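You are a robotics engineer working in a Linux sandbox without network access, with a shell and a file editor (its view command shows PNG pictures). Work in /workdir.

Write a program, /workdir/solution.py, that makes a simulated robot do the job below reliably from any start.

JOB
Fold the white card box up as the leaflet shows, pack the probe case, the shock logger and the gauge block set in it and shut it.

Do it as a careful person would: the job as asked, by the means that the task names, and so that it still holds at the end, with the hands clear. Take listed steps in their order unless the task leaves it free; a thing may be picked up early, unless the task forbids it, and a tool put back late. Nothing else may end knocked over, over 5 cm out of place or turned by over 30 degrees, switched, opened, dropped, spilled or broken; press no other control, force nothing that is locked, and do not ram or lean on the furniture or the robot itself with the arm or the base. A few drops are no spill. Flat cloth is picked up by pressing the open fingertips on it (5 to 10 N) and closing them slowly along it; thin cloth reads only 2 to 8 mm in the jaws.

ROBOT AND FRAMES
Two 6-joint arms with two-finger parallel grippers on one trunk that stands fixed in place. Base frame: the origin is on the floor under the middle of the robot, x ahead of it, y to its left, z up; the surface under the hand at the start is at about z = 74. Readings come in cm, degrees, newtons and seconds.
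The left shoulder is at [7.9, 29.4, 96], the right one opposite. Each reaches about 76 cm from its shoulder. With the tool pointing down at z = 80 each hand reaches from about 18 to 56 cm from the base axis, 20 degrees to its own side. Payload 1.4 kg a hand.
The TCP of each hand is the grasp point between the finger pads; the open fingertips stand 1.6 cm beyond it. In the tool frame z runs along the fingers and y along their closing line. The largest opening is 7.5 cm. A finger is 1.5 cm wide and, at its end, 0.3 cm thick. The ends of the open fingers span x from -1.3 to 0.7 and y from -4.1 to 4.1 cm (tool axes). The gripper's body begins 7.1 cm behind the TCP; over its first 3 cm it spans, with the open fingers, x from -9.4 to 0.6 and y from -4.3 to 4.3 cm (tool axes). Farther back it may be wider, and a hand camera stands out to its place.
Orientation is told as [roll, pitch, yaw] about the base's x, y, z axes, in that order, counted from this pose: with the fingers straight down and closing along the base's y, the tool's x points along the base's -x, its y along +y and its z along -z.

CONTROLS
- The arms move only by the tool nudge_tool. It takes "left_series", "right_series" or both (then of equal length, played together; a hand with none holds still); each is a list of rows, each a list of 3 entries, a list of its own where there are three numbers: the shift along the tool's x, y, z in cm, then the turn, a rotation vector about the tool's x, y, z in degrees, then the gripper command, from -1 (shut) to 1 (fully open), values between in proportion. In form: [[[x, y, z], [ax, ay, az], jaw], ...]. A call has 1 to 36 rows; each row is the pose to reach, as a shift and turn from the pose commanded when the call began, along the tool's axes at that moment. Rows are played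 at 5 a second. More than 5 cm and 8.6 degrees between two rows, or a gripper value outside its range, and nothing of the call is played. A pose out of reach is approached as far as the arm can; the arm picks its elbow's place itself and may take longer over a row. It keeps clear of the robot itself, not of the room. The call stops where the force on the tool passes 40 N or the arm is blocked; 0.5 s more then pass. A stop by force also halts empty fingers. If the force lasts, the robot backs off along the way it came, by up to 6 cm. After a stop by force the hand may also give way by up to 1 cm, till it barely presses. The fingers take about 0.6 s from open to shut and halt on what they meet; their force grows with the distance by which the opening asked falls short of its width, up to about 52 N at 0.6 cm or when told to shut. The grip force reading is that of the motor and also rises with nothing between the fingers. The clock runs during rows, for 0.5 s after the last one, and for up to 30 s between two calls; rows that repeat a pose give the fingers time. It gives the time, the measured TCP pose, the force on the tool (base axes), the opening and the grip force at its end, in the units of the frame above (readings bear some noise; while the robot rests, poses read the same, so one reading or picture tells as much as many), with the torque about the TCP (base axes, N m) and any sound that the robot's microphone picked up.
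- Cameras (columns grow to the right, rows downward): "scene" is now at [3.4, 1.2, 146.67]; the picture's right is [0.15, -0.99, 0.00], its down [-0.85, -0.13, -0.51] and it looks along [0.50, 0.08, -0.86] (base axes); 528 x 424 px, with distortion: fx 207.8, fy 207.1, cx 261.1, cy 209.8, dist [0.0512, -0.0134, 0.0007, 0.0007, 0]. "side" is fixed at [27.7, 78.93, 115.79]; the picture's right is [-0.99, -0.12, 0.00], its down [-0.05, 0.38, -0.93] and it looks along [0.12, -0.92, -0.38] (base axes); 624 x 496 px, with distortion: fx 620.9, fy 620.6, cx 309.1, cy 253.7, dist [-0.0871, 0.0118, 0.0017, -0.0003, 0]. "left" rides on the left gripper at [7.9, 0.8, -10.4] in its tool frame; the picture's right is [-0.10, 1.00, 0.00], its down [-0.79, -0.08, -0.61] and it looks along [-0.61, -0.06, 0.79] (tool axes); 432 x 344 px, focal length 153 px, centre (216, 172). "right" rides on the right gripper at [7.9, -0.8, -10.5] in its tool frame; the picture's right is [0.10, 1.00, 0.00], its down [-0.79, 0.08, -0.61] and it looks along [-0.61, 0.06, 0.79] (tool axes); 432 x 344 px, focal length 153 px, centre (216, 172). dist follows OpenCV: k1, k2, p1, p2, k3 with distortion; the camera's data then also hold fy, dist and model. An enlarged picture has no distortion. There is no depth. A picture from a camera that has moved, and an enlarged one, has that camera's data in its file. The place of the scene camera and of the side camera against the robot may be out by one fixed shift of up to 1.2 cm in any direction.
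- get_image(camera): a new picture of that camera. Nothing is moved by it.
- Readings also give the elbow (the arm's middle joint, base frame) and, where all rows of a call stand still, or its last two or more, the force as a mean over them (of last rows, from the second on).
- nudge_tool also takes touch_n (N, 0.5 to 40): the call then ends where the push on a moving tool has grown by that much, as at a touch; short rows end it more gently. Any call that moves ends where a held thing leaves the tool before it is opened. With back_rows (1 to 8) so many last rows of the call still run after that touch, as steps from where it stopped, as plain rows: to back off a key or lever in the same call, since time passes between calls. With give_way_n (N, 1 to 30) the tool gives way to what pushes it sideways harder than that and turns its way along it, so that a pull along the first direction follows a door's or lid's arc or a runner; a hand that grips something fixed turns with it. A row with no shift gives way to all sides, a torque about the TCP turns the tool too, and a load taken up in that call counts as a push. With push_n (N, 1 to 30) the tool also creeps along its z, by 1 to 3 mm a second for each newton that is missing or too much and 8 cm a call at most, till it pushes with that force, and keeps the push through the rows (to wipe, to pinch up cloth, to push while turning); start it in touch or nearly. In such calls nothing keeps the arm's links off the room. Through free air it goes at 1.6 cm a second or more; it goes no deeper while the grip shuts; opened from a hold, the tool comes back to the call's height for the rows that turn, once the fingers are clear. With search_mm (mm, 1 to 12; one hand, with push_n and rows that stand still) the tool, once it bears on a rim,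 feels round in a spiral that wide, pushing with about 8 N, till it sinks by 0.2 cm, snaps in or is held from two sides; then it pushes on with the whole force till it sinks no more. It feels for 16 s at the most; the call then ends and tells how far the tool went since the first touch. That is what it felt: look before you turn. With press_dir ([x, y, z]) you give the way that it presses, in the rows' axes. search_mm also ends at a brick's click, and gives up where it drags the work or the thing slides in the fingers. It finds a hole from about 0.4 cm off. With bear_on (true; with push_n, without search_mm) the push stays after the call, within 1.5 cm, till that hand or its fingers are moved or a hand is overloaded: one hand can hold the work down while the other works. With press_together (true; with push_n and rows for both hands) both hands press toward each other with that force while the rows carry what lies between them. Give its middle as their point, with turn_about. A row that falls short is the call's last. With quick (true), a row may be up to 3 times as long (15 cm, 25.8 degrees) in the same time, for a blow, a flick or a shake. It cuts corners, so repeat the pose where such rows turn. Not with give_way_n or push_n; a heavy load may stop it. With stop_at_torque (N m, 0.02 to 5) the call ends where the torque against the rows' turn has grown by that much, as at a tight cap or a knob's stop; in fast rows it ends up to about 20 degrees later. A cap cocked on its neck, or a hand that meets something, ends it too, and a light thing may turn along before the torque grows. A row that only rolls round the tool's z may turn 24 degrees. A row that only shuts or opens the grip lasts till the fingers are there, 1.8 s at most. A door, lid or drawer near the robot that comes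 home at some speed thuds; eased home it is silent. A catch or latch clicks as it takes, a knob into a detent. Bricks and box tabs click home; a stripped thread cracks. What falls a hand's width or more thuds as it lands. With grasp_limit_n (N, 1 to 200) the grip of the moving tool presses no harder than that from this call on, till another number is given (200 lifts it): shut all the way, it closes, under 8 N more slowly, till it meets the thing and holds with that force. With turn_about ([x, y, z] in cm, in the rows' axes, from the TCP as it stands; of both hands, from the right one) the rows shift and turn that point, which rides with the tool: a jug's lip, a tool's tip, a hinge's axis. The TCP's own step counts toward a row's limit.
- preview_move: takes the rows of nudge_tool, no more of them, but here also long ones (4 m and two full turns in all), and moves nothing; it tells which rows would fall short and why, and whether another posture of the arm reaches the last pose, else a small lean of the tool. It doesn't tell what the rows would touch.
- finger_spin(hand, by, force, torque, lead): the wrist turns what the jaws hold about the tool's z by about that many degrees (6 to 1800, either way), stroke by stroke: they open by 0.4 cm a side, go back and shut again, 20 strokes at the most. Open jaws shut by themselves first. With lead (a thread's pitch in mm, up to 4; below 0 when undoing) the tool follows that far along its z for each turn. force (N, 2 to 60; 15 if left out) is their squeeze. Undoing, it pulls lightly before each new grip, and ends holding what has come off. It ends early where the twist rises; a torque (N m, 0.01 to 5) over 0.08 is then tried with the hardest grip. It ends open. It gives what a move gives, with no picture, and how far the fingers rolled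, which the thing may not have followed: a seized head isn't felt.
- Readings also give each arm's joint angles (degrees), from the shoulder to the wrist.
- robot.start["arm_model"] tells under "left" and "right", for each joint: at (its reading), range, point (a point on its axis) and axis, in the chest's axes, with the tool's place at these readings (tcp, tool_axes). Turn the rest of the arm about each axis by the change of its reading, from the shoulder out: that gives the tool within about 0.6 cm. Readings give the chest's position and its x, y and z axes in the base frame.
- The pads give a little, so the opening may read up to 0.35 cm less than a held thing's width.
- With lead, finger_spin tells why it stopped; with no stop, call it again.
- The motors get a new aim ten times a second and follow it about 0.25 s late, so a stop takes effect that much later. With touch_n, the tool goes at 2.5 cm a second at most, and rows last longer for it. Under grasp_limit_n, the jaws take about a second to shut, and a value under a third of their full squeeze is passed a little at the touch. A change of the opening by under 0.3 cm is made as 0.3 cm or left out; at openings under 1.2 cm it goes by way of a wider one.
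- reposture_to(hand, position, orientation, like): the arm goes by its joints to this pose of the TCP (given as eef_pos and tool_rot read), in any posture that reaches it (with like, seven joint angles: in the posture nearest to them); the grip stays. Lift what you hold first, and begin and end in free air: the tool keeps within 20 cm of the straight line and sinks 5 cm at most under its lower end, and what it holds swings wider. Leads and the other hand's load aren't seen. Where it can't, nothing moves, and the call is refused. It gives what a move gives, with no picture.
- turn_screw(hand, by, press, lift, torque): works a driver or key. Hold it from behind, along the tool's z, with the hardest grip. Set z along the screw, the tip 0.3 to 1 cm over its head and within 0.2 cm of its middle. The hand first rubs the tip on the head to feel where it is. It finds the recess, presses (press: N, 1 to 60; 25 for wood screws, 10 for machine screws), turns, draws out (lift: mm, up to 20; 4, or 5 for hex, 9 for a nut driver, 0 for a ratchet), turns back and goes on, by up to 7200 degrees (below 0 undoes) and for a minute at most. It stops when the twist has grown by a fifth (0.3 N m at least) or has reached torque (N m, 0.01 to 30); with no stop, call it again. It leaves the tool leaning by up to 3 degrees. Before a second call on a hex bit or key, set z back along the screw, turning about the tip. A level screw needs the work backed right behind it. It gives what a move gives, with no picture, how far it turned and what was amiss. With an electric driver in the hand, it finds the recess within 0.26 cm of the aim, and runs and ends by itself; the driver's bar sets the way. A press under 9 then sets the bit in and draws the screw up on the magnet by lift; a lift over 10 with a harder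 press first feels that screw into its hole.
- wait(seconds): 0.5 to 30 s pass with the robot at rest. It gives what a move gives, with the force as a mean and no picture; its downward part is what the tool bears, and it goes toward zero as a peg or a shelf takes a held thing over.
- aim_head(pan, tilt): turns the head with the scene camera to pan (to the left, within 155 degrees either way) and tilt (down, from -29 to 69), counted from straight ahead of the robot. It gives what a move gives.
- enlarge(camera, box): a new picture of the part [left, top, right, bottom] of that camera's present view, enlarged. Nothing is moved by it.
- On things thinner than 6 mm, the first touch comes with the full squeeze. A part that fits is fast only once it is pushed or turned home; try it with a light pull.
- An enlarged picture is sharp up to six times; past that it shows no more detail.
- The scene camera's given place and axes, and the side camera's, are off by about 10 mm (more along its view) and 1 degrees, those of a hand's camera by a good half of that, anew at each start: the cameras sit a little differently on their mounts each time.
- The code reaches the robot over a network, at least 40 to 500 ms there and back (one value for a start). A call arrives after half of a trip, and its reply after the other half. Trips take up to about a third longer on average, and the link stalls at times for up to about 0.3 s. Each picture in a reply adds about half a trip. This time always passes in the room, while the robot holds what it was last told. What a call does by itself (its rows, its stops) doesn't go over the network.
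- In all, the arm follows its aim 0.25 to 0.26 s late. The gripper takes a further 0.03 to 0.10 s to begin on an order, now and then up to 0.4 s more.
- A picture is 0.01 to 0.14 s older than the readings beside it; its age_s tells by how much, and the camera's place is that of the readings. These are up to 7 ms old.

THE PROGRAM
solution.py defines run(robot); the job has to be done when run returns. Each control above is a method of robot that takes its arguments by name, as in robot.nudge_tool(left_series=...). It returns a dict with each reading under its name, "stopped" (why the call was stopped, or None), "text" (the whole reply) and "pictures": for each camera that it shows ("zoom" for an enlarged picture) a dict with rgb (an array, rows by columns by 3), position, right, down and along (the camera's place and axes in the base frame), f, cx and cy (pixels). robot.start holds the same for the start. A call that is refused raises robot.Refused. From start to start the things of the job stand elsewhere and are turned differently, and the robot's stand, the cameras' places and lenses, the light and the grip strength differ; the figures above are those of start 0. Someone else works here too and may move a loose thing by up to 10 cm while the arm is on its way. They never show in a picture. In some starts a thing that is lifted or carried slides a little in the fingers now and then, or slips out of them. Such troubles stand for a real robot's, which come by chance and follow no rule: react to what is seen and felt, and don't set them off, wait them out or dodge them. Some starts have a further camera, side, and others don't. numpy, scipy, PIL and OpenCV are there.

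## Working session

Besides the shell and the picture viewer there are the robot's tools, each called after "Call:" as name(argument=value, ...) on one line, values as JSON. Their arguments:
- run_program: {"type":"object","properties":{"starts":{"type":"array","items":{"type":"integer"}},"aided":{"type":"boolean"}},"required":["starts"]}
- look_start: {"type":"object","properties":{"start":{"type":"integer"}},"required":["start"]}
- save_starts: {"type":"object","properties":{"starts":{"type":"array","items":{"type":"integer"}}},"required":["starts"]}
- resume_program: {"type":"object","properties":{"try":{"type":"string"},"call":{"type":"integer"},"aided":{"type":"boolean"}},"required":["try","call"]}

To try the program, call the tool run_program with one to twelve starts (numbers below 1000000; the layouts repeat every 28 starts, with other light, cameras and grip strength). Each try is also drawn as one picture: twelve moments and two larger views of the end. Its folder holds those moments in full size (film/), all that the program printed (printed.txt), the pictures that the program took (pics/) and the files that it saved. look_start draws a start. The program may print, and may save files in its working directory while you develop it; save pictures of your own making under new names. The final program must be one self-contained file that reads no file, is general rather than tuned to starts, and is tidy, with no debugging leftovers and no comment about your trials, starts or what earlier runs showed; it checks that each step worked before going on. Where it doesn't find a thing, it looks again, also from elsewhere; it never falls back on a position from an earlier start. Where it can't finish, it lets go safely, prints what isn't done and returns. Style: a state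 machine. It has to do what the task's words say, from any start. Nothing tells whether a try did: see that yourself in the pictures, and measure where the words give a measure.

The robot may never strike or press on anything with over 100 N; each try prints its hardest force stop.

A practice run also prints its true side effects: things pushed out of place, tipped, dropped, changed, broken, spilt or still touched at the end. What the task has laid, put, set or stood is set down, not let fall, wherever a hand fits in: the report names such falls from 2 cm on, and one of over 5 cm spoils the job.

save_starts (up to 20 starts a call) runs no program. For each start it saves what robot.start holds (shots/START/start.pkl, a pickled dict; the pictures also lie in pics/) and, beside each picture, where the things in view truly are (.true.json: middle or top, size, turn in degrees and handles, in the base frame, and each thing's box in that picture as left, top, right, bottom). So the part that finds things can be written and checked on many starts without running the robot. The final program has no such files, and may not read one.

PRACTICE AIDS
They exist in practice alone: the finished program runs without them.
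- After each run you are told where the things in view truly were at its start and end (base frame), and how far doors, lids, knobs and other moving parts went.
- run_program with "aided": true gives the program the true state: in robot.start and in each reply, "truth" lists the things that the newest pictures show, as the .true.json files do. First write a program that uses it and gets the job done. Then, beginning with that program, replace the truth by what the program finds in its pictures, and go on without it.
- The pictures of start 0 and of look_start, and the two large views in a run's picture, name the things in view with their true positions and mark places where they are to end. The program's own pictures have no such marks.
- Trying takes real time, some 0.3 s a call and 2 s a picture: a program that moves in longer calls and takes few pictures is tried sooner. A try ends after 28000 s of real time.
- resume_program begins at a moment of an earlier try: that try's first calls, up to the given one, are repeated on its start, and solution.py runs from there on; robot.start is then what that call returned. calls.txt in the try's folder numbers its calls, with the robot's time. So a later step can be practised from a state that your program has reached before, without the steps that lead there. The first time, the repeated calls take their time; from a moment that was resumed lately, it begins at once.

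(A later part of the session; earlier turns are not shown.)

Call:
run_program(starts=[57,59,61,65,66,69,74,83,63,70,60,62], aided=true)

```text
start 57: the program ran to its end; ended at 1217 s after 569 calls; force stops 0; side effects: none; picture: runs/095_start57/film.png
truly, at the start (base frame, cm): white card box middle [37.6, -16.6, 74.1], turned -175.0 degrees; probe case middle [47.9, 18.3, 75.4], turned 76.0 degrees; white card box inside top [37.6, -16.8, 74.3], turned -175.0 degrees; shock logger middle [55.5, 16.9, 75.4], turned 83.0 degrees; gauge block set middle [40.4, 19.8, 75.3], turned 81.0 degrees; white card box right side middle [26.0, -17.6, 74.1], turned to 0.0 degrees (shut 90.0, open 0.0); white card box back wall middle [38.4, -27.2, 74.1], turned to -0.0 degrees (shut 90.0, open 0.0); white card box front wall middle [36.7, -6.0, 74.1], turned to -0.0 degrees (shut 90.0, open 0.0); goods tray middle [47.9, 18.3, 74.5], turned 79.0 degrees; white card box right back ear middle [26.9, -28.1, 74.1], turned to 0.0 degrees (shut 90.0, open 0.0); white card box left side middle [49.1, -15.7, 74.1], turned to 0.0 degrees (shut 90.0, open 0.0); white card box wall top middle [36.4, -3.3, 74.1], turned to -0.0 degrees (shut 90.0, open 0.0); white card box right front ear middle [25.1, -6.9, 74.1], turned to -0.0 degrees (shut 90.0, open 0.0); white card box inner wall middle [36.2, -0.5, 74.1], turned to 0.0 degrees (shut 90.0, open 0.0); white card box left back ear middle [50.0, -26.2, 74.1], turned to 0.0 degrees (shut 90.0, open 0.0); white card box left front ear middle [48.2, -4.9, 74.1], turned to -0.0 degrees (shut 90.0, open 0.0)
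truly, at the end (base frame, cm): white card box middle [40.6, -12.1, 74.1], turned 179.0 degrees; probe case middle [46.4, -13.1, 75.3], turned 89.0 degrees; white card box inside top [40.6, -12.3, 74.3], turned 179.0 degrees; shock logger middle [41.4, -11.7, 75.3], turned 90.0 degrees; gauge block set middle [36.0, -11.6, 75.2], turned 90.0 degrees; white card box right back ear middle [34.1, -19.9, 76.6], turned to 89.6 degrees (shut 90.0, open 0.0)
truly, parts that move: white card box right side turns from 90 (shut) to 0 (open) degrees: 0 at the start, 0 to 149.1 on the way, 89.4 at the end; white card box back wall turns from 90 (shut) to 0 (open) degrees: -0 at the start, -0.3 to 90.5 on the way, 87.5 at the end; white card box front wall turns from 90 (shut) to 0 (open) degrees: -0 at the start, -0.1 to 90.5 on the way, 89.5 at the end; white card box right back ear turns from 90 (shut) to 0 (open) degrees: 0 at the start, -31.1 to 148.3 on the way, 89.6 at the end; white card box left side turns from 90 (shut) to 0 (open) degrees: 0 at the start, 0 to 155.5 on the way, 89.8 at the end; white card box wall top turns from 90 (shut) to 0 (open) degrees: -0 at the start, -0.3 to 98.3 on the way, 82.7 at the end; white card box right front ear turns from 90 (shut) to 0 (open) degrees: -0 at the start, -30.6 to 153.5 on the way, 89.6 at the end; white card box inner wall turns from 90 (shut) to 0 (open) degrees: 0 at the start, -0.9 to 108.8 on the way, 96.4 at the end
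The box is folded, packed and shut.

start 59: the program ran to its end; ended at 1243 s after 595 calls; force stops 1, the hardest at 40 N; side effects: none; picture: runs/095_start59/film.png
truly, at the start (base frame, cm): white card box middle [41.3, -16.2, 74.1], turned -169.0 degrees; probe case middle [37.7, 18.4, 75.4], turned 67.0 degrees; white card box inside top [41.3, -16.4, 74.3], turned -169.0 degrees; shock logger middle [44.9, 15.7, 75.4], turned 74.0 degrees; gauge block set middle [30.5, 21.1, 75.3], turned 72.0 degrees; goods tray middle [37.7, 18.4, 74.5], turned 70.0 degrees; white card box right side middle [29.9, -18.4, 74.1], turned to 0.0 degrees (shut 90.0, open 0.0); white card box right front ear middle [27.9, -7.8, 74.1], turned to -0.0 degrees (shut 90.0, open 0.0); white card box front wall middle [39.3, -5.8, 74.1], turned to -0.0 degrees (shut 90.0, open 0.0); white card box wall top middle [38.8, -3.0, 74.1], turned to -0.0 degrees (shut 90.0, open 0.0); white card box inner wall middle [38.3, -0.4, 74.1], turned to 0.0 degrees (shut 90.0, open 0.0); white card box right back ear middle [31.9, -28.8, 74.1], turned to 0.0 degrees (shut 90.0, open 0.0); white card box back wall middle [43.3, -26.7, 74.1], turned to -0.0 degrees (shut 90.0, open 0.0); white card box left side middle [52.7, -14.1, 74.1], turned to 0.0 degrees (shut 90.0, open 0.0); white card box left front ear middle [50.7, -3.5, 74.1], turned to -0.0 degrees (shut 90.0, open 0.0); white card box right lid wing middle [34.8, -38.9, 74.1], turned to 0.0 degrees (shut 90.0, open 0.0)
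truly, at the end (base frame, cm): white card box middle [41.1, -9.3, 74.1], turned 178.0 degrees; probe case middle [46.6, -9.9, 75.3], turned 89.0 degrees; white card box inside top [41.1, -9.4, 74.3], turned 178.0 degrees; shock logger middle [41.7, -9.0, 75.3], turned 88.0 degrees; gauge block set middle [36.1, -8.9, 75.2], turned 88.0 degrees; goods tray middle [37.7, 18.4, 74.5], turned 70.0 degrees
truly, parts that move: white card box right side turns from 90 (shut) to 0 (open) degrees: 0 at the start, 0 to 147.6 on the way, 89.3 at the end; white card box right front ear turns from 90 (shut) to 0 (open) degrees: -0 at the start, -26.9 to 154.6 on the way, 89.6 at the end; white card box front wall turns from 90 (shut) to 0 (open) degrees: -0 at the start, -0.3 to 90.8 on the way, 89.5 at the end; white card box wall top turns from 90 (shut) to 0 (open) degrees: -0 at the start, -0.4 to 98 on the way, 82 at the end; white card box inner wall turns from 90 (shut) to 0 (open) degrees: 0 at the start, -1.2 to 109.4 on the way, 97.1 at the end; white card box right back ear turns from 90 (shut) to 0 (open) degrees: 0 at the start, -27.3 to 151 on the way, 89.6 at the end; white card box back wall turns from 90 (shut) to 0 (open) degrees: -0 at the start, -0.2 to 90.5 on the way, 87.5 at the end; white card box left side turns from 90 (shut) to 0 (open) degrees: 0 at the start, 0 to 151.4 on the way, 89.3 at the end
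The box is folded, packed and shut.

start 61: the program ran to its end; ended at 1224 s after 567 calls; force stops 3, the hardest at 40 N; side effects: none; picture: runs/095_start61/film.png
truly, at the start (base frame, cm): white card box middle [44.9, -15.8, 74.1], turned 158.0 degrees; probe case middle [44.0, 16.9, 75.4], turned -86.0 degrees; white card box inside top [44.9, -15.9, 74.3], turned 158.0 degrees; shock logger middle [36.3, 16.0, 75.4], turned -79.0 degrees; gauge block set middle [51.6, 17.9, 75.3], turned -81.0 degrees; goods tray middle [44.0, 16.9, 74.5], turned -83.0 degrees; white card box right side middle [34.2, -11.4, 74.1], turned to 0.0 degrees (shut 90.0, open 0.0); white card box right back ear middle [30.2, -21.2, 74.1], turned to 0.0 degrees (shut 90.0, open 0.0); white card box right front ear middle [38.2, -1.4, 74.1], turned to -0.0 degrees (shut 90.0, open 0.0); white card box back wall middle [40.9, -25.6, 74.1], turned to -0.0 degrees (shut 90.0, open 0.0); white card box right lid wing middle [27.2, -31.3, 74.1], turned to 0.0 degrees (shut 90.0, open 0.0); white card box front wall middle [48.9, -5.9, 74.1], turned to -0.0 degrees (shut 90.0, open 0.0); white card box inner wall middle [51.0, -0.8, 74.1], turned to 0.0 degrees (shut 90.0, open 0.0); white card box wall top middle [50.0, -3.3, 74.1], turned to -0.0 degrees (shut 90.0, open 0.0); white card box lid middle [37.1, -35.0, 74.1], turned to 0.0 degrees (shut 90.0, open 0.0); white card box left side middle [55.7, -20.1, 74.1], turned to 0.0 degrees (shut 90.0, open 0.0)
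truly, at the end (base frame, cm): white card box middle [40.5, -10.3, 74.1], turned 179.0 degrees; probe case middle [46.3, -11.2, 75.3], turned -93.0 degrees; white card box inside top [40.5, -10.4, 74.3], turned 179.0 degrees; shock logger middle [41.6, -10.1, 75.3], turned -91.0 degrees; gauge block set middle [36.0, -10.2, 75.2], turned -91.0 degrees
truly, parts that move: white card box right side turns from 90 (shut) to 0 (open) degrees: 0 at the start, 0 to 150.6 on the way, 89.6 at the end; white card box right back ear turns from 90 (shut) to 0 (open) degrees: 0 at the start, -36.8 to 152.2 on the way, 89.4 at the end; white card box right front ear turns from 90 (shut) to 0 (open) degrees: -0 at the start, -36.3 to 152.9 on the way, 89.6 at the end; white card box back wall turns from 90 (shut) to 0 (open) degrees: -0 at the start, -0.4 to 90.5 on the way, 87.6 at the end; white card box right lid wing turns from 90 (shut) to 0 (open) degrees: 0 at the start, 0 to 162.4 on the way, 95.7 at the end; white card box front wall turns from 90 (shut) to 0 (open) degrees: -0 at the start, -0.3 to 90.8 on the way, 89.4 at the end; white card box inner wall turns from 90 (shut) to 0 (open) degrees: 0 at the start, -0.5 to 100.6 on the way, 95.1 at the end; white card box wall top turns from 90 (shut) to 0 (open) degrees: -0 at the start, -0.4 to 97.5 on the way, 84 at the end
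The box is folded, packed and shut.

start 65: the program ran to its end; ended at 1275 s after 571 calls; force stops 0; side effects: none; picture: runs/095_start65/film.png
truly, at the start (base frame, cm): white card box middle [41.5, -11.7, 74.1], turned 163.0 degrees; probe case middle [36.8, 23.8, 75.4], turned -79.0 degrees; white card box inside top [41.5, -11.8, 74.3], turned 163.0 degrees; shock logger middle [29.3, 21.9, 75.4], turned -72.0 degrees; gauge block set middle [44.2, 25.7, 75.3], turned -74.0 degrees; goods tray middle [36.8, 23.8, 74.5], turned -76.0 degrees; white card box right side middle [30.4, -8.3, 74.1], turned to 0.0 degrees (shut 90.0, open 0.0); white card box right front ear middle [33.6, 2.0, 74.1], turned to -0.0 degrees (shut 90.0, open 0.0); white card box right back ear middle [27.3, -18.4, 74.1], turned to 0.0 degrees (shut 90.0, open 0.0); white card box front wall middle [44.6, -1.5, 74.1], turned to -0.0 degrees (shut 90.0, open 0.0); white card box back wall middle [38.4, -21.8, 74.1], turned to -0.0 degrees (shut 90.0, open 0.0); white card box inner wall middle [46.2, 3.8, 74.1], turned to -0.0 degrees (shut 90.0, open 0.0); white card box wall top middle [45.4, 1.2, 74.1], turned to -0.0 degrees (shut 90.0, open 0.0); white card box right lid wing middle [25.2, -28.7, 74.1], turned to 0.0 degrees (shut 90.0, open 0.0); white card box lid middle [35.4, -31.5, 74.1], turned to 0.0 degrees (shut 90.0, open 0.0); white card box left side middle [52.6, -15.1, 74.1], turned to 0.0 degrees (shut 90.0, open 0.0)
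truly, at the end (base frame, cm): white card box middle [40.5, -10.8, 74.1], turned 179.0 degrees; probe case middle [45.9, -11.7, 75.3], turned -90.0 degrees; white card box inside top [40.5, -10.9, 74.3], turned 179.0 degrees; shock logger middle [41.3, -10.7, 75.3], turned -93.0 degrees; gauge block set middle [35.4, -10.5, 75.2], turned -91.0 degrees; goods tray middle [36.8, 23.8, 74.5], turned -76.0 degrees
truly, parts that move: white card box right side turns from 90 (shut) to 0 (open) degrees: 0 at the start, 0 to 148.2 on the way, 89.6 at the end; white card box right front ear turns from 90 (shut) to 0 (open) degrees: -0 at the start, -27.8 to 154.1 on the way, 89.6 at the end; white card box right back ear turns from 90 (shut) to 0 (open) degrees: 0 at the start, -27.8 to 153.3 on the way, 90.5 at the end; white card box front wall turns from 90 (shut) to 0 (open) degrees: -0 at the start, -0.1 to 90.6 on the way, 89.5 at the end; white card box back wall turns from 90 (shut) to 0 (open) degrees: -0 at the start, -0.5 to 90.5 on the way, 87.7 at the end; white card box inner wall turns from 90 (shut) to 0 (open) degrees: -0 at the start, -1.1 to 108.4 on the way, 96.6 at the end; white card box wall top turns from 90 (shut) to 0 (open) degrees: -0 at the start, -0.3 to 98.2 on the way, 82.5 at the end; white card box right lid wing turns from 90 (shut) to 0 (open) degrees: 0 at the start, 0 to 145 on the way, 87.8 at the end
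The box is folded, packed and shut.

start 66: the program ran to its end; ended at 1141 s after 563 calls; force stops 2, the hardest at 40 N; side effects: none; picture: runs/095_start66/film.png
truly, at the start (base frame, cm): white card box middle [41.6, -13.3, 74.1], turned -167.0 degrees; probe case middle [42.3, 24.2, 75.4], turned -93.0 degrees; white card box inside top [41.6, -13.5, 74.3], turned -167.0 degrees; shock logger middle [34.6, 24.2, 75.4], turned -86.0 degrees; gauge block set middle [50.0, 24.1, 75.3], turned -88.0 degrees; white card box right side middle [30.3, -15.9, 74.1], turned to 0.0 degrees (shut 90.0, open 0.0); white card box right front ear middle [27.8, -5.5, 74.1], turned to -0.0 degrees (shut 90.0, open 0.0); white card box front wall middle [39.2, -2.9, 74.1], turned to -0.0 degrees (shut 90.0, open 0.0); white card box wall top middle [38.5, -0.2, 74.1], turned to -0.0 degrees (shut 90.0, open 0.0); white card box right back ear middle [32.7, -26.2, 74.1], turned to 0.0 degrees (shut 90.0, open 0.0); white card box inner wall middle [37.9, 2.4, 74.1], turned to 0.0 degrees (shut 90.0, open 0.0); white card box back wall middle [44.0, -23.7, 74.1], turned to -0.0 degrees (shut 90.0, open 0.0); white card box left side middle [52.9, -10.7, 74.1], turned to 0.0 degrees (shut 90.0, open 0.0); white card box left front ear middle [50.4, -0.2, 74.1], turned to -0.0 degrees (shut 90.0, open 0.0); white card box right lid wing middle [36.0, -36.2, 74.1], turned to 0.0 degrees (shut 90.0, open 0.0); white card box left back ear middle [55.3, -21.0, 74.1], turned to 0.0 degrees (shut 90.0, open 0.0)
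truly, at the end (base frame, cm): white card box middle [40.0, -9.2, 74.1], turned -178.0 degrees; probe case middle [45.4, -9.6, 75.3], turned -88.0 degrees; white card box inside top [40.0, -9.4, 74.3], turned -178.0 degrees; shock logger middle [40.6, -9.2, 75.3], turned -89.0 degrees; gauge block set middle [35.1, -9.0, 75.2], turned -88.0 degrees; goods tray middle [42.3, 24.2, 74.5], turned -90.0 degrees
truly, parts that move: white card box right side turns from 90 (shut) to 0 (open) degrees: 0 at the start, 0 to 148.6 on the way, 89.3 at the end; white card box right front ear turns from 90 (shut) to 0 (open) degrees: -0 at the start, -28.7 to 157.3 on the way, 89.6 at the end; white card box front wall turns from 90 (shut) to 0 (open) degrees: -0 at the start, -0.6 to 90.6 on the way, 89.5 at the end; white card box wall top turns from 90 (shut) to 0 (open) degrees: -0 at the start, -0.3 to 98 on the way, 83.1 at the end; white card box right back ear turns from 90 (shut) to 0 (open) degrees: 0 at the start, -29.2 to 149.6 on the way, 89.6 at the end; white card box inner wall turns from 90 (shut) to 0 (open) degrees: 0 at the start, 0 to 104.5 on the way, 96 at the end; white card box back wall turns from 90 (shut) to 0 (open) degrees: -0 at the start, -0.8 to 90.5 on the way, 87.5 at the end; white card box left side turns from 90 (shut) to 0 (open) degrees: 0 at the start, 0 to 160.2 on the way, 90.3 at the end
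The box is folded, packed and shut.

start 69: the program ran to its end; ended at 1156 s after 558 calls; force stops 1, the hardest at 40 N; side effects: none; picture: runs/095_start69/film.png
truly, at the start (base frame, cm): white card box middle [40.3, -15.3, 74.1], turned -169.0 degrees; probe case middle [37.5, 17.8, 75.4], turned -98.0 degrees; white card box inside top [40.3, -15.5, 74.3], turned -169.0 degrees; shock logger middle [29.8, 18.5, 75.4], turned -91.0 degrees; gauge block set middle [45.1, 17.2, 75.3], turned -93.0 degrees; goods tray middle [37.5, 17.8, 74.5], turned -95.0 degrees; white card box right front ear middle [26.8, -7.1, 74.1], turned to -0.0 degrees (shut 90.0, open 0.0); white card box inner wall middle [37.1, 0.5, 74.1], turned to 0.0 degrees (shut 90.0, open 0.0); white card box right side middle [28.9, -17.6, 74.1], turned to 0.0 degrees (shut 90.0, open 0.0); white card box wall top middle [37.6, -2.2, 74.1], turned to -0.0 degrees (shut 90.0, open 0.0); white card box front wall middle [38.2, -4.9, 74.1], turned to -0.0 degrees (shut 90.0, open 0.0); white card box right back ear middle [31.0, -28.0, 74.1], turned to 0.0 degrees (shut 90.0, open 0.0); white card box left front ear middle [49.5, -2.5, 74.1], turned to -0.0 degrees (shut 90.0, open 0.0); white card box back wall middle [42.4, -25.8, 74.1], turned to -0.0 degrees (shut 90.0, open 0.0); white card box left side middle [51.6, -13.0, 74.1], turned to 0.0 degrees (shut 90.0, open 0.0); white card box right lid wing middle [34.0, -38.1, 74.1], turned to 0.0 degrees (shut 90.0, open 0.0)
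truly, at the end (base frame, cm): white card box middle [40.9, -10.6, 74.1], turned -180.0 degrees; probe case middle [46.2, -11.1, 75.3], turned -89.0 degrees; white card box inside top [40.9, -10.8, 74.3], turned -180.0 degrees; shock logger middle [41.6, -10.6, 75.3], turned -90.0 degrees; gauge block set middle [36.1, -10.7, 75.2], turned -89.0 degrees; goods tray middle [37.5, 17.8, 74.5], turned -95.0 degrees
truly, parts that move: white card box right front ear turns from 90 (shut) to 0 (open) degrees: -0 at the start, -28.8 to 153.2 on the way, 89.6 at the end; white card box inner wall turns from 90 (shut) to 0 (open) degrees: 0 at the start, -1 to 109.1 on the way, 98 at the end; white card box right side turns from 90 (shut) to 0 (open) degrees: 0 at the start, 0 to 148.6 on the way, 89.6 at the end; white card box wall top turns from 90 (shut) to 0 (open) degrees: -0 at the start, -0.3 to 97.6 on the way, 81 at the end; white card box front wall turns from 90 (shut) to 0 (open) degrees: -0 at the start, -0.1 to 90.6 on the way, 89.5 at the end; white card box right back ear turns from 90 (shut) to 0 (open) degrees: 0 at the start, -29.3 to 153.8 on the way, 90.4 at the end; white card box left front ear turns from 90 (shut) to 0 (open) degrees: -0 at the start, -46.9 to 150.5 on the way, 89.6 at the end; white card box back wall turns from 90 (shut) to 0 (open) degrees: -0 at the start, -0.7 to 90.5 on the way, 87.6 at the end
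The box is folded, packed and shut.

start 74: the program ran to its end; ended at 1301 s after 611 calls; force stops 0; side effects: none; picture: runs/095_start74/film.png
truly, at the start (base frame, cm): white card box middle [41.5, -14.2, 74.1], turned -150.0 degrees; probe case middle [47.4, 23.0, 75.4], turned -100.0 degrees; white card box inside top [41.5, -14.3, 74.3], turned -150.0 degrees; shock logger middle [39.8, 23.9, 75.4], turned -93.0 degrees; gauge block set middle [55.1, 22.0, 75.3], turned -95.0 degrees; white card box right front ear middle [26.1, -10.6, 74.1], turned to -0.0 degrees (shut 90.0, open 0.0); white card box wall top middle [34.8, -2.5, 74.1], turned to -0.0 degrees (shut 90.0, open 0.0); white card box inner wall middle [33.4, -0.1, 74.1], turned to 0.0 degrees (shut 90.0, open 0.0); white card box front wall middle [36.2, -4.9, 74.1], turned to -0.0 degrees (shut 90.0, open 0.0); white card box right side middle [31.4, -19.9, 74.1], turned to 0.0 degrees (shut 90.0, open 0.0); white card box left front ear middle [46.2, 0.9, 74.1], turned to -0.0 degrees (shut 90.0, open 0.0); goods tray middle [47.4, 23.0, 74.5], turned -97.0 degrees; white card box right back ear middle [36.7, -29.1, 74.1], turned to 0.0 degrees (shut 90.0, open 0.0); white card box left side middle [51.5, -8.4, 74.1], turned to 0.0 degrees (shut 90.0, open 0.0); white card box back wall middle [46.7, -23.4, 74.1], turned to -0.0 degrees (shut 90.0, open 0.0); white card box left back ear middle [56.8, -17.6, 74.1], turned to 0.0 degrees (shut 90.0, open 0.0)
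truly, at the end (base frame, cm): white card box middle [42.3, -5.7, 74.1], turned -165.0 degrees; probe case middle [48.4, -3.4, 75.3], turned -75.0 degrees; white card box inside top [42.3, -5.8, 74.3], turned -165.0 degrees; shock logger middle [43.1, -5.0, 75.3], turned -75.0 degrees; gauge block set middle [37.5, -6.4, 75.2], turned -75.0 degrees; goods tray middle [47.4, 23.0, 74.5], turned -97.0 degrees
truly, parts that move: white card box right front ear turns from 90 (shut) to 0 (open) degrees: -0 at the start, -30.6 to 150.9 on the way, 89.6 at the end; white card box wall top turns from 90 (shut) to 0 (open) degrees: -0 at the start, -0.4 to 98.2 on the way, 83.5 at the end; white card box inner wall turns from 90 (shut) to 0 (open) degrees: 0 at the start, -1 to 109.1 on the way, 95.6 at the end; white card box front wall turns from 90 (shut) to 0 (open) degrees: -0 at the start, -0.1 to 90.6 on the way, 89.5 at the end; white card box right side turns from 90 (shut) to 0 (open) degrees: 0 at the start, 0 to 149.1 on the way, 91.5 at the end; white card box left front ear turns from 90 (shut) to 0 (open) degrees: -0 at the start, -50.5 to 154.2 on the way, 89.6 at the end; white card box right back ear turns from 90 (shut) to 0 (open) degrees: 0 at the start, -31.1 to 153 on the way, 89.5 at the end; white card box left side turns from 90 (shut) to 0 (open) degrees: 0 at the start, 0 to 154.7 on the way, 90.6 at the end
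Could not shut: the lid is not seen to be shut.
Could not shut: the lid is not seen to be shut.
Could not shut: the lid is not seen to be shut.
Not done: shut, and all steps after it.

start 83: the program ran to its end; ended at 1154 s after 539 calls; force stops 1, the hardest at 40 N; side effects: none; picture: runs/095_start83/film.png
truly, at the start (base frame, cm): white card box middle [37.6, -15.8, 74.1], turned 142.0 degrees; probe case middle [49.1, 17.9, 75.4], turned -1.0 degrees; white card box inside top [37.5, -15.9, 74.3], turned 142.0 degrees; shock logger middle [49.3, 10.2, 75.4], turned 6.0 degrees; gauge block set middle [48.9, 25.6, 75.3], turned 4.0 degrees; white card box back wall middle [31.0, -24.1, 74.1], turned to -0.0 degrees (shut 90.0, open 0.0); white card box right side middle [28.5, -8.6, 74.1], turned to 0.0 degrees (shut 90.0, open 0.0); white card box left side middle [46.7, -23.0, 74.1], turned to 0.0 degrees (shut 90.0, open 0.0); white card box right back ear middle [21.9, -16.9, 74.1], turned to 0.0 degrees (shut 90.0, open 0.0); goods tray middle [49.1, 17.9, 74.5], turned 2.0 degrees; white card box front wall middle [44.2, -7.4, 74.1], turned to -0.0 degrees (shut 90.0, open 0.0); white card box left back ear middle [40.1, -31.3, 74.1], turned to 0.0 degrees (shut 90.0, open 0.0); white card box wall top middle [45.9, -5.2, 74.1], turned to -0.0 degrees (shut 90.0, open 0.0); white card box lid middle [24.7, -32.0, 74.1], turned to -0.0 degrees (shut 90.0, open 0.0); white card box right front ear middle [35.1, -0.1, 74.1], turned to -0.0 degrees (shut 90.0, open 0.0); white card box left front ear middle [53.3, -14.5, 74.1], turned to -0.0 degrees (shut 90.0, open 0.0)
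truly, at the end (base frame, cm): white card box middle [40.3, -13.7, 74.1], turned 179.0 degrees; probe case middle [45.9, -13.8, 75.3], turned -90.0 degrees; white card box inside top [40.3, -13.8, 74.3], turned 179.0 degrees; shock logger middle [41.0, -13.1, 75.3], turned -90.0 degrees; gauge block set middle [35.6, -13.4, 75.2], turned -90.0 degrees; white card box right back ear middle [33.8, -21.5, 76.6], turned to 89.4 degrees (shut 90.0, open 0.0)
truly, parts that move: white card box back wall turns from 90 (shut) to 0 (open) degrees: -0 at the start, -0.6 to 90.5 on the way, 87.1 at the end; white card box right side turns from 90 (shut) to 0 (open) degrees: 0 at the start, 0 to 148.9 on the way, 89.4 at the end; white card box left side turns from 90 (shut) to 0 (open) degrees: 0 at the start, 0 to 153.4 on the way, 90.3 at the end; white card box right back ear turns from 90 (shut) to 0 (open) degrees: 0 at the start, -30.7 to 150 on the way, 89.4 at the end; white card box front wall turns from 90 (shut) to 0 (open) degrees: -0 at the start, -0.4 to 90.5 on the way, 89.4 at the end; white card box left back ear turns from 90 (shut) to 0 (open) degrees: 0 at the start, -46.5 to 151.9 on the way, 90.3 at the end; white card box wall top turns from 90 (shut) to 0 (open) degrees: -0 at the start, -0.3 to 97.9 on the way, 83.3 at the end; white card box lid turns from 90 (shut) to 0 (open) degrees: -0 at the start, -0.3 to 88.3 on the way, 88.2 at the end
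The box is folded, packed and shut.

start 63: the program ran to its end; ended at 1226 s after 608 calls; force stops 1, the hardest at 44 N; side effects: none; picture: runs/095_start63/film.png
truly, at the start (base frame, cm): white card box middle [46.7, -5.0, 74.2], turned -165.0 degrees; probe case middle [43.4, 26.8, 75.4], turned -86.0 degrees; white card box inside top [46.8, -5.2, 74.3], turned -165.0 degrees; shock logger middle [35.8, 25.8, 75.4], turned -79.0 degrees; gauge block set middle [51.1, 27.8, 75.3], turned -81.0 degrees; white card box right front ear middle [32.7, 2.3, 74.2], turned to -0.0 degrees (shut 90.0, open 0.0); white card box right side middle [35.5, -8.1, 74.2], turned to -0.0 degrees (shut 90.0, open 0.0); white card box front wall middle [43.9, 5.2, 74.2], turned to -0.0 degrees (shut 90.0, open 0.0); white card box right back ear middle [38.3, -18.3, 74.2], turned to 0.0 degrees (shut 90.0, open 0.0); white card box wall top middle [43.2, 7.9, 74.2], turned to 0.0 degrees (shut 90.0, open 0.0); white card box inner wall middle [42.5, 10.6, 74.2], turned to 0.0 degrees (shut 90.0, open 0.0); goods tray middle [43.4, 26.8, 74.5], turned -83.0 degrees; white card box back wall middle [49.5, -15.3, 74.2], turned to 0.0 degrees (shut 90.0, open 0.0); white card box right lid wing middle [42.0, -28.1, 74.1], turned to 0.0 degrees (shut 90.0, open 0.0); white card box left front ear middle [55.1, 8.4, 74.2], turned to -0.0 degrees (shut 90.0, open 0.0); white card box left side middle [57.9, -2.0, 74.2], turned to -0.0 degrees (shut 90.0, open 0.0)
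truly, at the end (base frame, cm): white card box middle [42.8, -9.7, 74.1], turned -178.0 degrees; probe case middle [48.3, -10.6, 75.3], turned -87.0 degrees; white card box inside top [42.8, -9.9, 74.3], turned -178.0 degrees; shock logger middle [43.5, -9.4, 75.3], turned -88.0 degrees; gauge block set middle [38.1, -9.8, 75.2], turned -88.0 degrees; goods tray middle [43.4, 26.8, 74.5], turned -83.0 degrees
truly, parts that move: white card box right front ear turns from 90 (shut) to 0 (open) degrees: -0 at the start, -27.8 to 153.3 on the way, 89.6 at the end; white card box right side turns from 90 (shut) to 0 (open) degrees: -0 at the start, -0 to 148.2 on the way, 89.6 at the end; white card box front wall turns from 90 (shut) to 0 (open) degrees: -0 at the start, -0.1 to 90.5 on the way, 89.5 at the end; white card box right back ear turns from 90 (shut) to 0 (open) degrees: 0 at the start, -27.9 to 153.8 on the way, 89.4 at the end; white card box wall top turns from 90 (shut) to 0 (open) degrees: 0 at the start, -0.3 to 97.5 on the way, 83.3 at the end; white card box inner wall turns from 90 (shut) to 0 (open) degrees: 0 at the start, -1.4 to 106.1 on the way, 95.8 at the end; white card box back wall turns from 90 (shut) to 0 (open) degrees: 0 at the start, -0.3 to 90.6 on the way, 87.6 at the end; white card box right lid wing turns from 90 (shut) to 0 (open) degrees: 0 at the start, 0 to 155.7 on the way, 91.5 at the end
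The box is folded, packed and shut.

start 70: the program ran to its end; ended at 1241 s after 571 calls; force stops 0; side effects: none; picture: runs/095_start70/film.png
truly, at the start (base frame, cm): white card box middle [38.5, -20.0, 74.1], turned -165.0 degrees; probe case middle [46.0, 12.6, 75.4], turned 82.0 degrees; white card box inside top [38.5, -20.2, 74.3], turned -165.0 degrees; shock logger middle [53.6, 11.9, 75.4], turned 89.0 degrees; gauge block set middle [38.3, 13.3, 75.3], turned 87.0 degrees; white card box right side middle [27.3, -23.0, 74.1], turned to 0.0 degrees (shut 90.0, open 0.0); white card box front wall middle [35.8, -9.8, 74.1], turned to -0.0 degrees (shut 90.0, open 0.0); white card box wall top middle [35.0, -7.1, 74.1], turned to -0.0 degrees (shut 90.0, open 0.0); white card box right front ear middle [24.5, -12.6, 74.1], turned to -0.0 degrees (shut 90.0, open 0.0); white card box back wall middle [41.2, -30.3, 74.1], turned to -0.0 degrees (shut 90.0, open 0.0); white card box inner wall middle [34.3, -4.4, 74.1], turned to -0.0 degrees (shut 90.0, open 0.0); white card box left side middle [49.7, -17.0, 74.1], turned to 0.0 degrees (shut 90.0, open 0.0); white card box right back ear middle [30.0, -33.2, 74.1], turned to 0.0 degrees (shut 90.0, open 0.0); white card box left front ear middle [46.9, -6.7, 74.1], turned to -0.0 degrees (shut 90.0, open 0.0); white card box left back ear middle [52.4, -27.3, 74.1], turned to 0.0 degrees (shut 90.0, open 0.0); white card box lid middle [43.8, -40.1, 74.1], turned to 0.0 degrees (shut 90.0, open 0.0)
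truly, at the end (base frame, cm): white card box middle [40.4, -9.8, 74.1], turned -176.0 degrees; probe case middle [46.7, -10.8, 75.3], turned 94.0 degrees; white card box inside top [40.4, -10.0, 74.3], turned -176.0 degrees; shock logger middle [41.8, -10.2, 75.3], turned 94.0 degrees; gauge block set middle [35.9, -9.9, 75.2], turned 94.0 degrees
truly, parts that move: white card box right side turns from 90 (shut) to 0 (open) degrees: 0 at the start, 0 to 148.4 on the way, 89.6 at the end; white card box front wall turns from 90 (shut) to 0 (open) degrees: -0 at the start, -0.2 to 90.7 on the way, 89.4 at the end; white card box wall top turns from 90 (shut) to 0 (open) degrees: -0 at the start, -0.3 to 98.3 on the way, 84 at the end; white card box right front ear turns from 90 (shut) to 0 (open) degrees: -0 at the start, -28.1 to 149.6 on the way, 89.6 at the end; white card box back wall turns from 90 (shut) to 0 (open) degrees: -0 at the start, -1.3 to 90.5 on the way, 87.6 at the end; white card box inner wall turns from 90 (shut) to 0 (open) degrees: -0 at the start, -0 to 107.9 on the way, 95.2 at the end; white card box left side turns from 90 (shut) to 0 (open) degrees: 0 at the start, 0 to 155.2 on the way, 90.7 at the end; white card box right back ear turns from 90 (shut) to 0 (open) degrees: 0 at the start, -28.6 to 151.8 on the way, 89.6 at the end
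Could not fold front ears: the left hand was held up on its way.
The box is folded, packed and shut.

start 60: the program ran to its end; ended at 1277 s after 603 calls; force stops 0; side effects: none; picture: runs/095_start60/film.png
truly, at the start (base frame, cm): white card box middle [32.8, -3.9, 74.1], turned 159.0 degrees; probe case middle [41.6, 24.8, 75.4], turned 79.0 degrees; white card box inside top [32.8, -4.1, 74.3], turned 159.0 degrees; shock logger middle [49.2, 23.7, 75.4], turned 86.0 degrees; gauge block set middle [34.0, 25.9, 75.3], turned 84.0 degrees; goods tray middle [41.6, 24.8, 74.5], turned 82.0 degrees; white card box right side middle [22.0, 0.2, 74.1], turned to 0.0 degrees (shut 90.0, open 0.0); white card box back wall middle [29.0, -13.9, 74.1], turned to -0.0 degrees (shut 90.0, open 0.0); white card box right back ear middle [18.2, -9.6, 74.1], turned to 0.0 degrees (shut 90.0, open 0.0); white card box right front ear middle [25.9, 10.3, 74.1], turned to -0.0 degrees (shut 90.0, open 0.0); white card box inner wall middle [38.7, 11.1, 74.1], turned to 0.0 degrees (shut 90.0, open 0.0); white card box wall top middle [37.7, 8.6, 74.1], turned to -0.0 degrees (shut 90.0, open 0.0); white card box front wall middle [36.7, 6.0, 74.1], turned to -0.0 degrees (shut 90.0, open 0.0); white card box left side middle [43.7, -8.1, 74.1], turned to 0.0 degrees (shut 90.0, open 0.0); white card box lid middle [25.4, -23.3, 74.1], turned to 0.0 degrees (shut 90.0, open 0.0); white card box left back ear middle [39.8, -18.0, 74.1], turned to 0.0 degrees (shut 90.0, open 0.0)
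truly, at the end (base frame, cm): white card box middle [40.5, -9.9, 74.1], turned -179.0 degrees; probe case middle [46.3, -10.4, 75.3], turned 91.0 degrees; white card box inside top [40.5, -10.0, 74.3], turned -179.0 degrees; shock logger middle [41.4, -9.5, 75.3], turned 91.0 degrees; gauge block set middle [35.6, -9.3, 75.2], turned 91.0 degrees; goods tray middle [41.6, 24.8, 74.5], turned 82.0 degrees
truly, parts that move: white card box right side turns from 90 (shut) to 0 (open) degrees: 0 at the start, 0 to 150 on the way, 89.4 at the end; white card box back wall turns from 90 (shut) to 0 (open) degrees: -0 at the start, -0.3 to 90.5 on the way, 87.5 at the end; white card box right back ear turns from 90 (shut) to 0 (open) degrees: 0 at the start, -34.7 to 149.6 on the way, 89.6 at the end; white card box right front ear turns from 90 (shut) to 0 (open) degrees: -0 at the start, -34.2 to 153.6 on the way, 89.6 at the end; white card box inner wall turns from 90 (shut) to 0 (open) degrees: 0 at the start, -0.1 to 105.1 on the way, 95.1 at the end; white card box wall top turns from 90 (shut) to 0 (open) degrees: -0 at the start, -0.4 to 97.9 on the way, 84 at the end; white card box front wall turns from 90 (shut) to 0 (open) degrees: -0 at the start, -3.2 to 90.6 on the way, 89.4 at the end; white card box left side turns from 90 (shut) to 0 (open) degrees: 0 at the start, 0 to 153 on the way, 89.7 at the end
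The box is folded, packed and shut.

start 62: the program ran to its end; ended at 1310 s after 581 calls; force stops 0; side effects: none; picture: runs/095_start62/film.png
truly, at the start (base frame, cm): white card box middle [34.4, -15.3, 74.1], turned -176.0 degrees; probe case middle [45.5, 13.0, 75.4], turned -92.0 degrees; white card box inside top [34.4, -15.4, 74.3], turned -176.0 degrees; shock logger middle [37.8, 12.8, 75.4], turned -85.0 degrees; gauge block set middle [53.2, 13.1, 75.3], turned -87.0 degrees; white card box back wall middle [35.2, -25.8, 74.1], turned to -0.0 degrees (shut 90.0, open 0.0); white card box right side middle [22.8, -16.2, 74.1], turned to 0.0 degrees (shut 90.0, open 0.0); white card box left side middle [45.9, -14.4, 74.1], turned to 0.0 degrees (shut 90.0, open 0.0); white card box right back ear middle [23.6, -26.7, 74.1], turned to 0.0 degrees (shut 90.0, open 0.0); white card box left back ear middle [46.7, -24.9, 74.1], turned to 0.0 degrees (shut 90.0, open 0.0); white card box front wall middle [33.5, -4.7, 74.1], turned to -0.0 degrees (shut 90.0, open 0.0); white card box lid middle [36.0, -35.9, 74.1], turned to 0.0 degrees (shut 90.0, open 0.0); white card box wall top middle [33.3, -1.9, 74.1], turned to -0.0 degrees (shut 90.0, open 0.0); white card box right front ear middle [22.0, -5.4, 74.1], turned to -0.0 degrees (shut 90.0, open 0.0); white card box left front ear middle [45.1, -3.6, 74.1], turned to -0.0 degrees (shut 90.0, open 0.0); white card box right lid wing middle [25.4, -37.1, 74.1], turned to 0.0 degrees (shut 90.0, open 0.0)
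truly, at the end (base frame, cm): white card box middle [41.5, -10.3, 74.1], turned -178.0 degrees; probe case middle [47.2, -10.7, 75.3], turned -88.0 degrees; white card box inside top [41.5, -10.5, 74.3], turned -178.0 degrees; shock logger middle [42.2, -10.2, 75.3], turned -87.0 degrees; gauge block set middle [36.5, -10.3, 75.2], turned -87.0 degrees
truly, parts that move: white card box back wall turns from 90 (shut) to 0 (open) degrees: -0 at the start, -0.7 to 90.5 on the way, 87.6 at the end; white card box right side turns from 90 (shut) to 0 (open) degrees: 0 at the start, 0 to 148.5 on the way, 89.6 at the end; white card box left side turns from 90 (shut) to 0 (open) degrees: 0 at the start, 0 to 157.3 on the way, 89.9 at the end; white card box right back ear turns from 90 (shut) to 0 (open) degrees: 0 at the start, -29 to 154.1 on the way, 89.6 at the end; white card box left back ear turns from 90 (shut) to 0 (open) degrees: 0 at the start, -59.4 to 150.4 on the way, 89.8 at the end; white card box front wall turns from 90 (shut) to 0 (open) degrees: -0 at the start, -0.1 to 90.7 on the way, 89.5 at the end; white card box lid turns from 90 (shut) to 0 (open) degrees: 0 at the start, -0.2 to 94.6 on the way, 94.6 at the end; white card box wall top turns from 90 (shut) to 0 (open) degrees: -0 at the start, -0.3 to 97.8 on the way, 82.9 at the end
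The box is folded, packed and shut.
```

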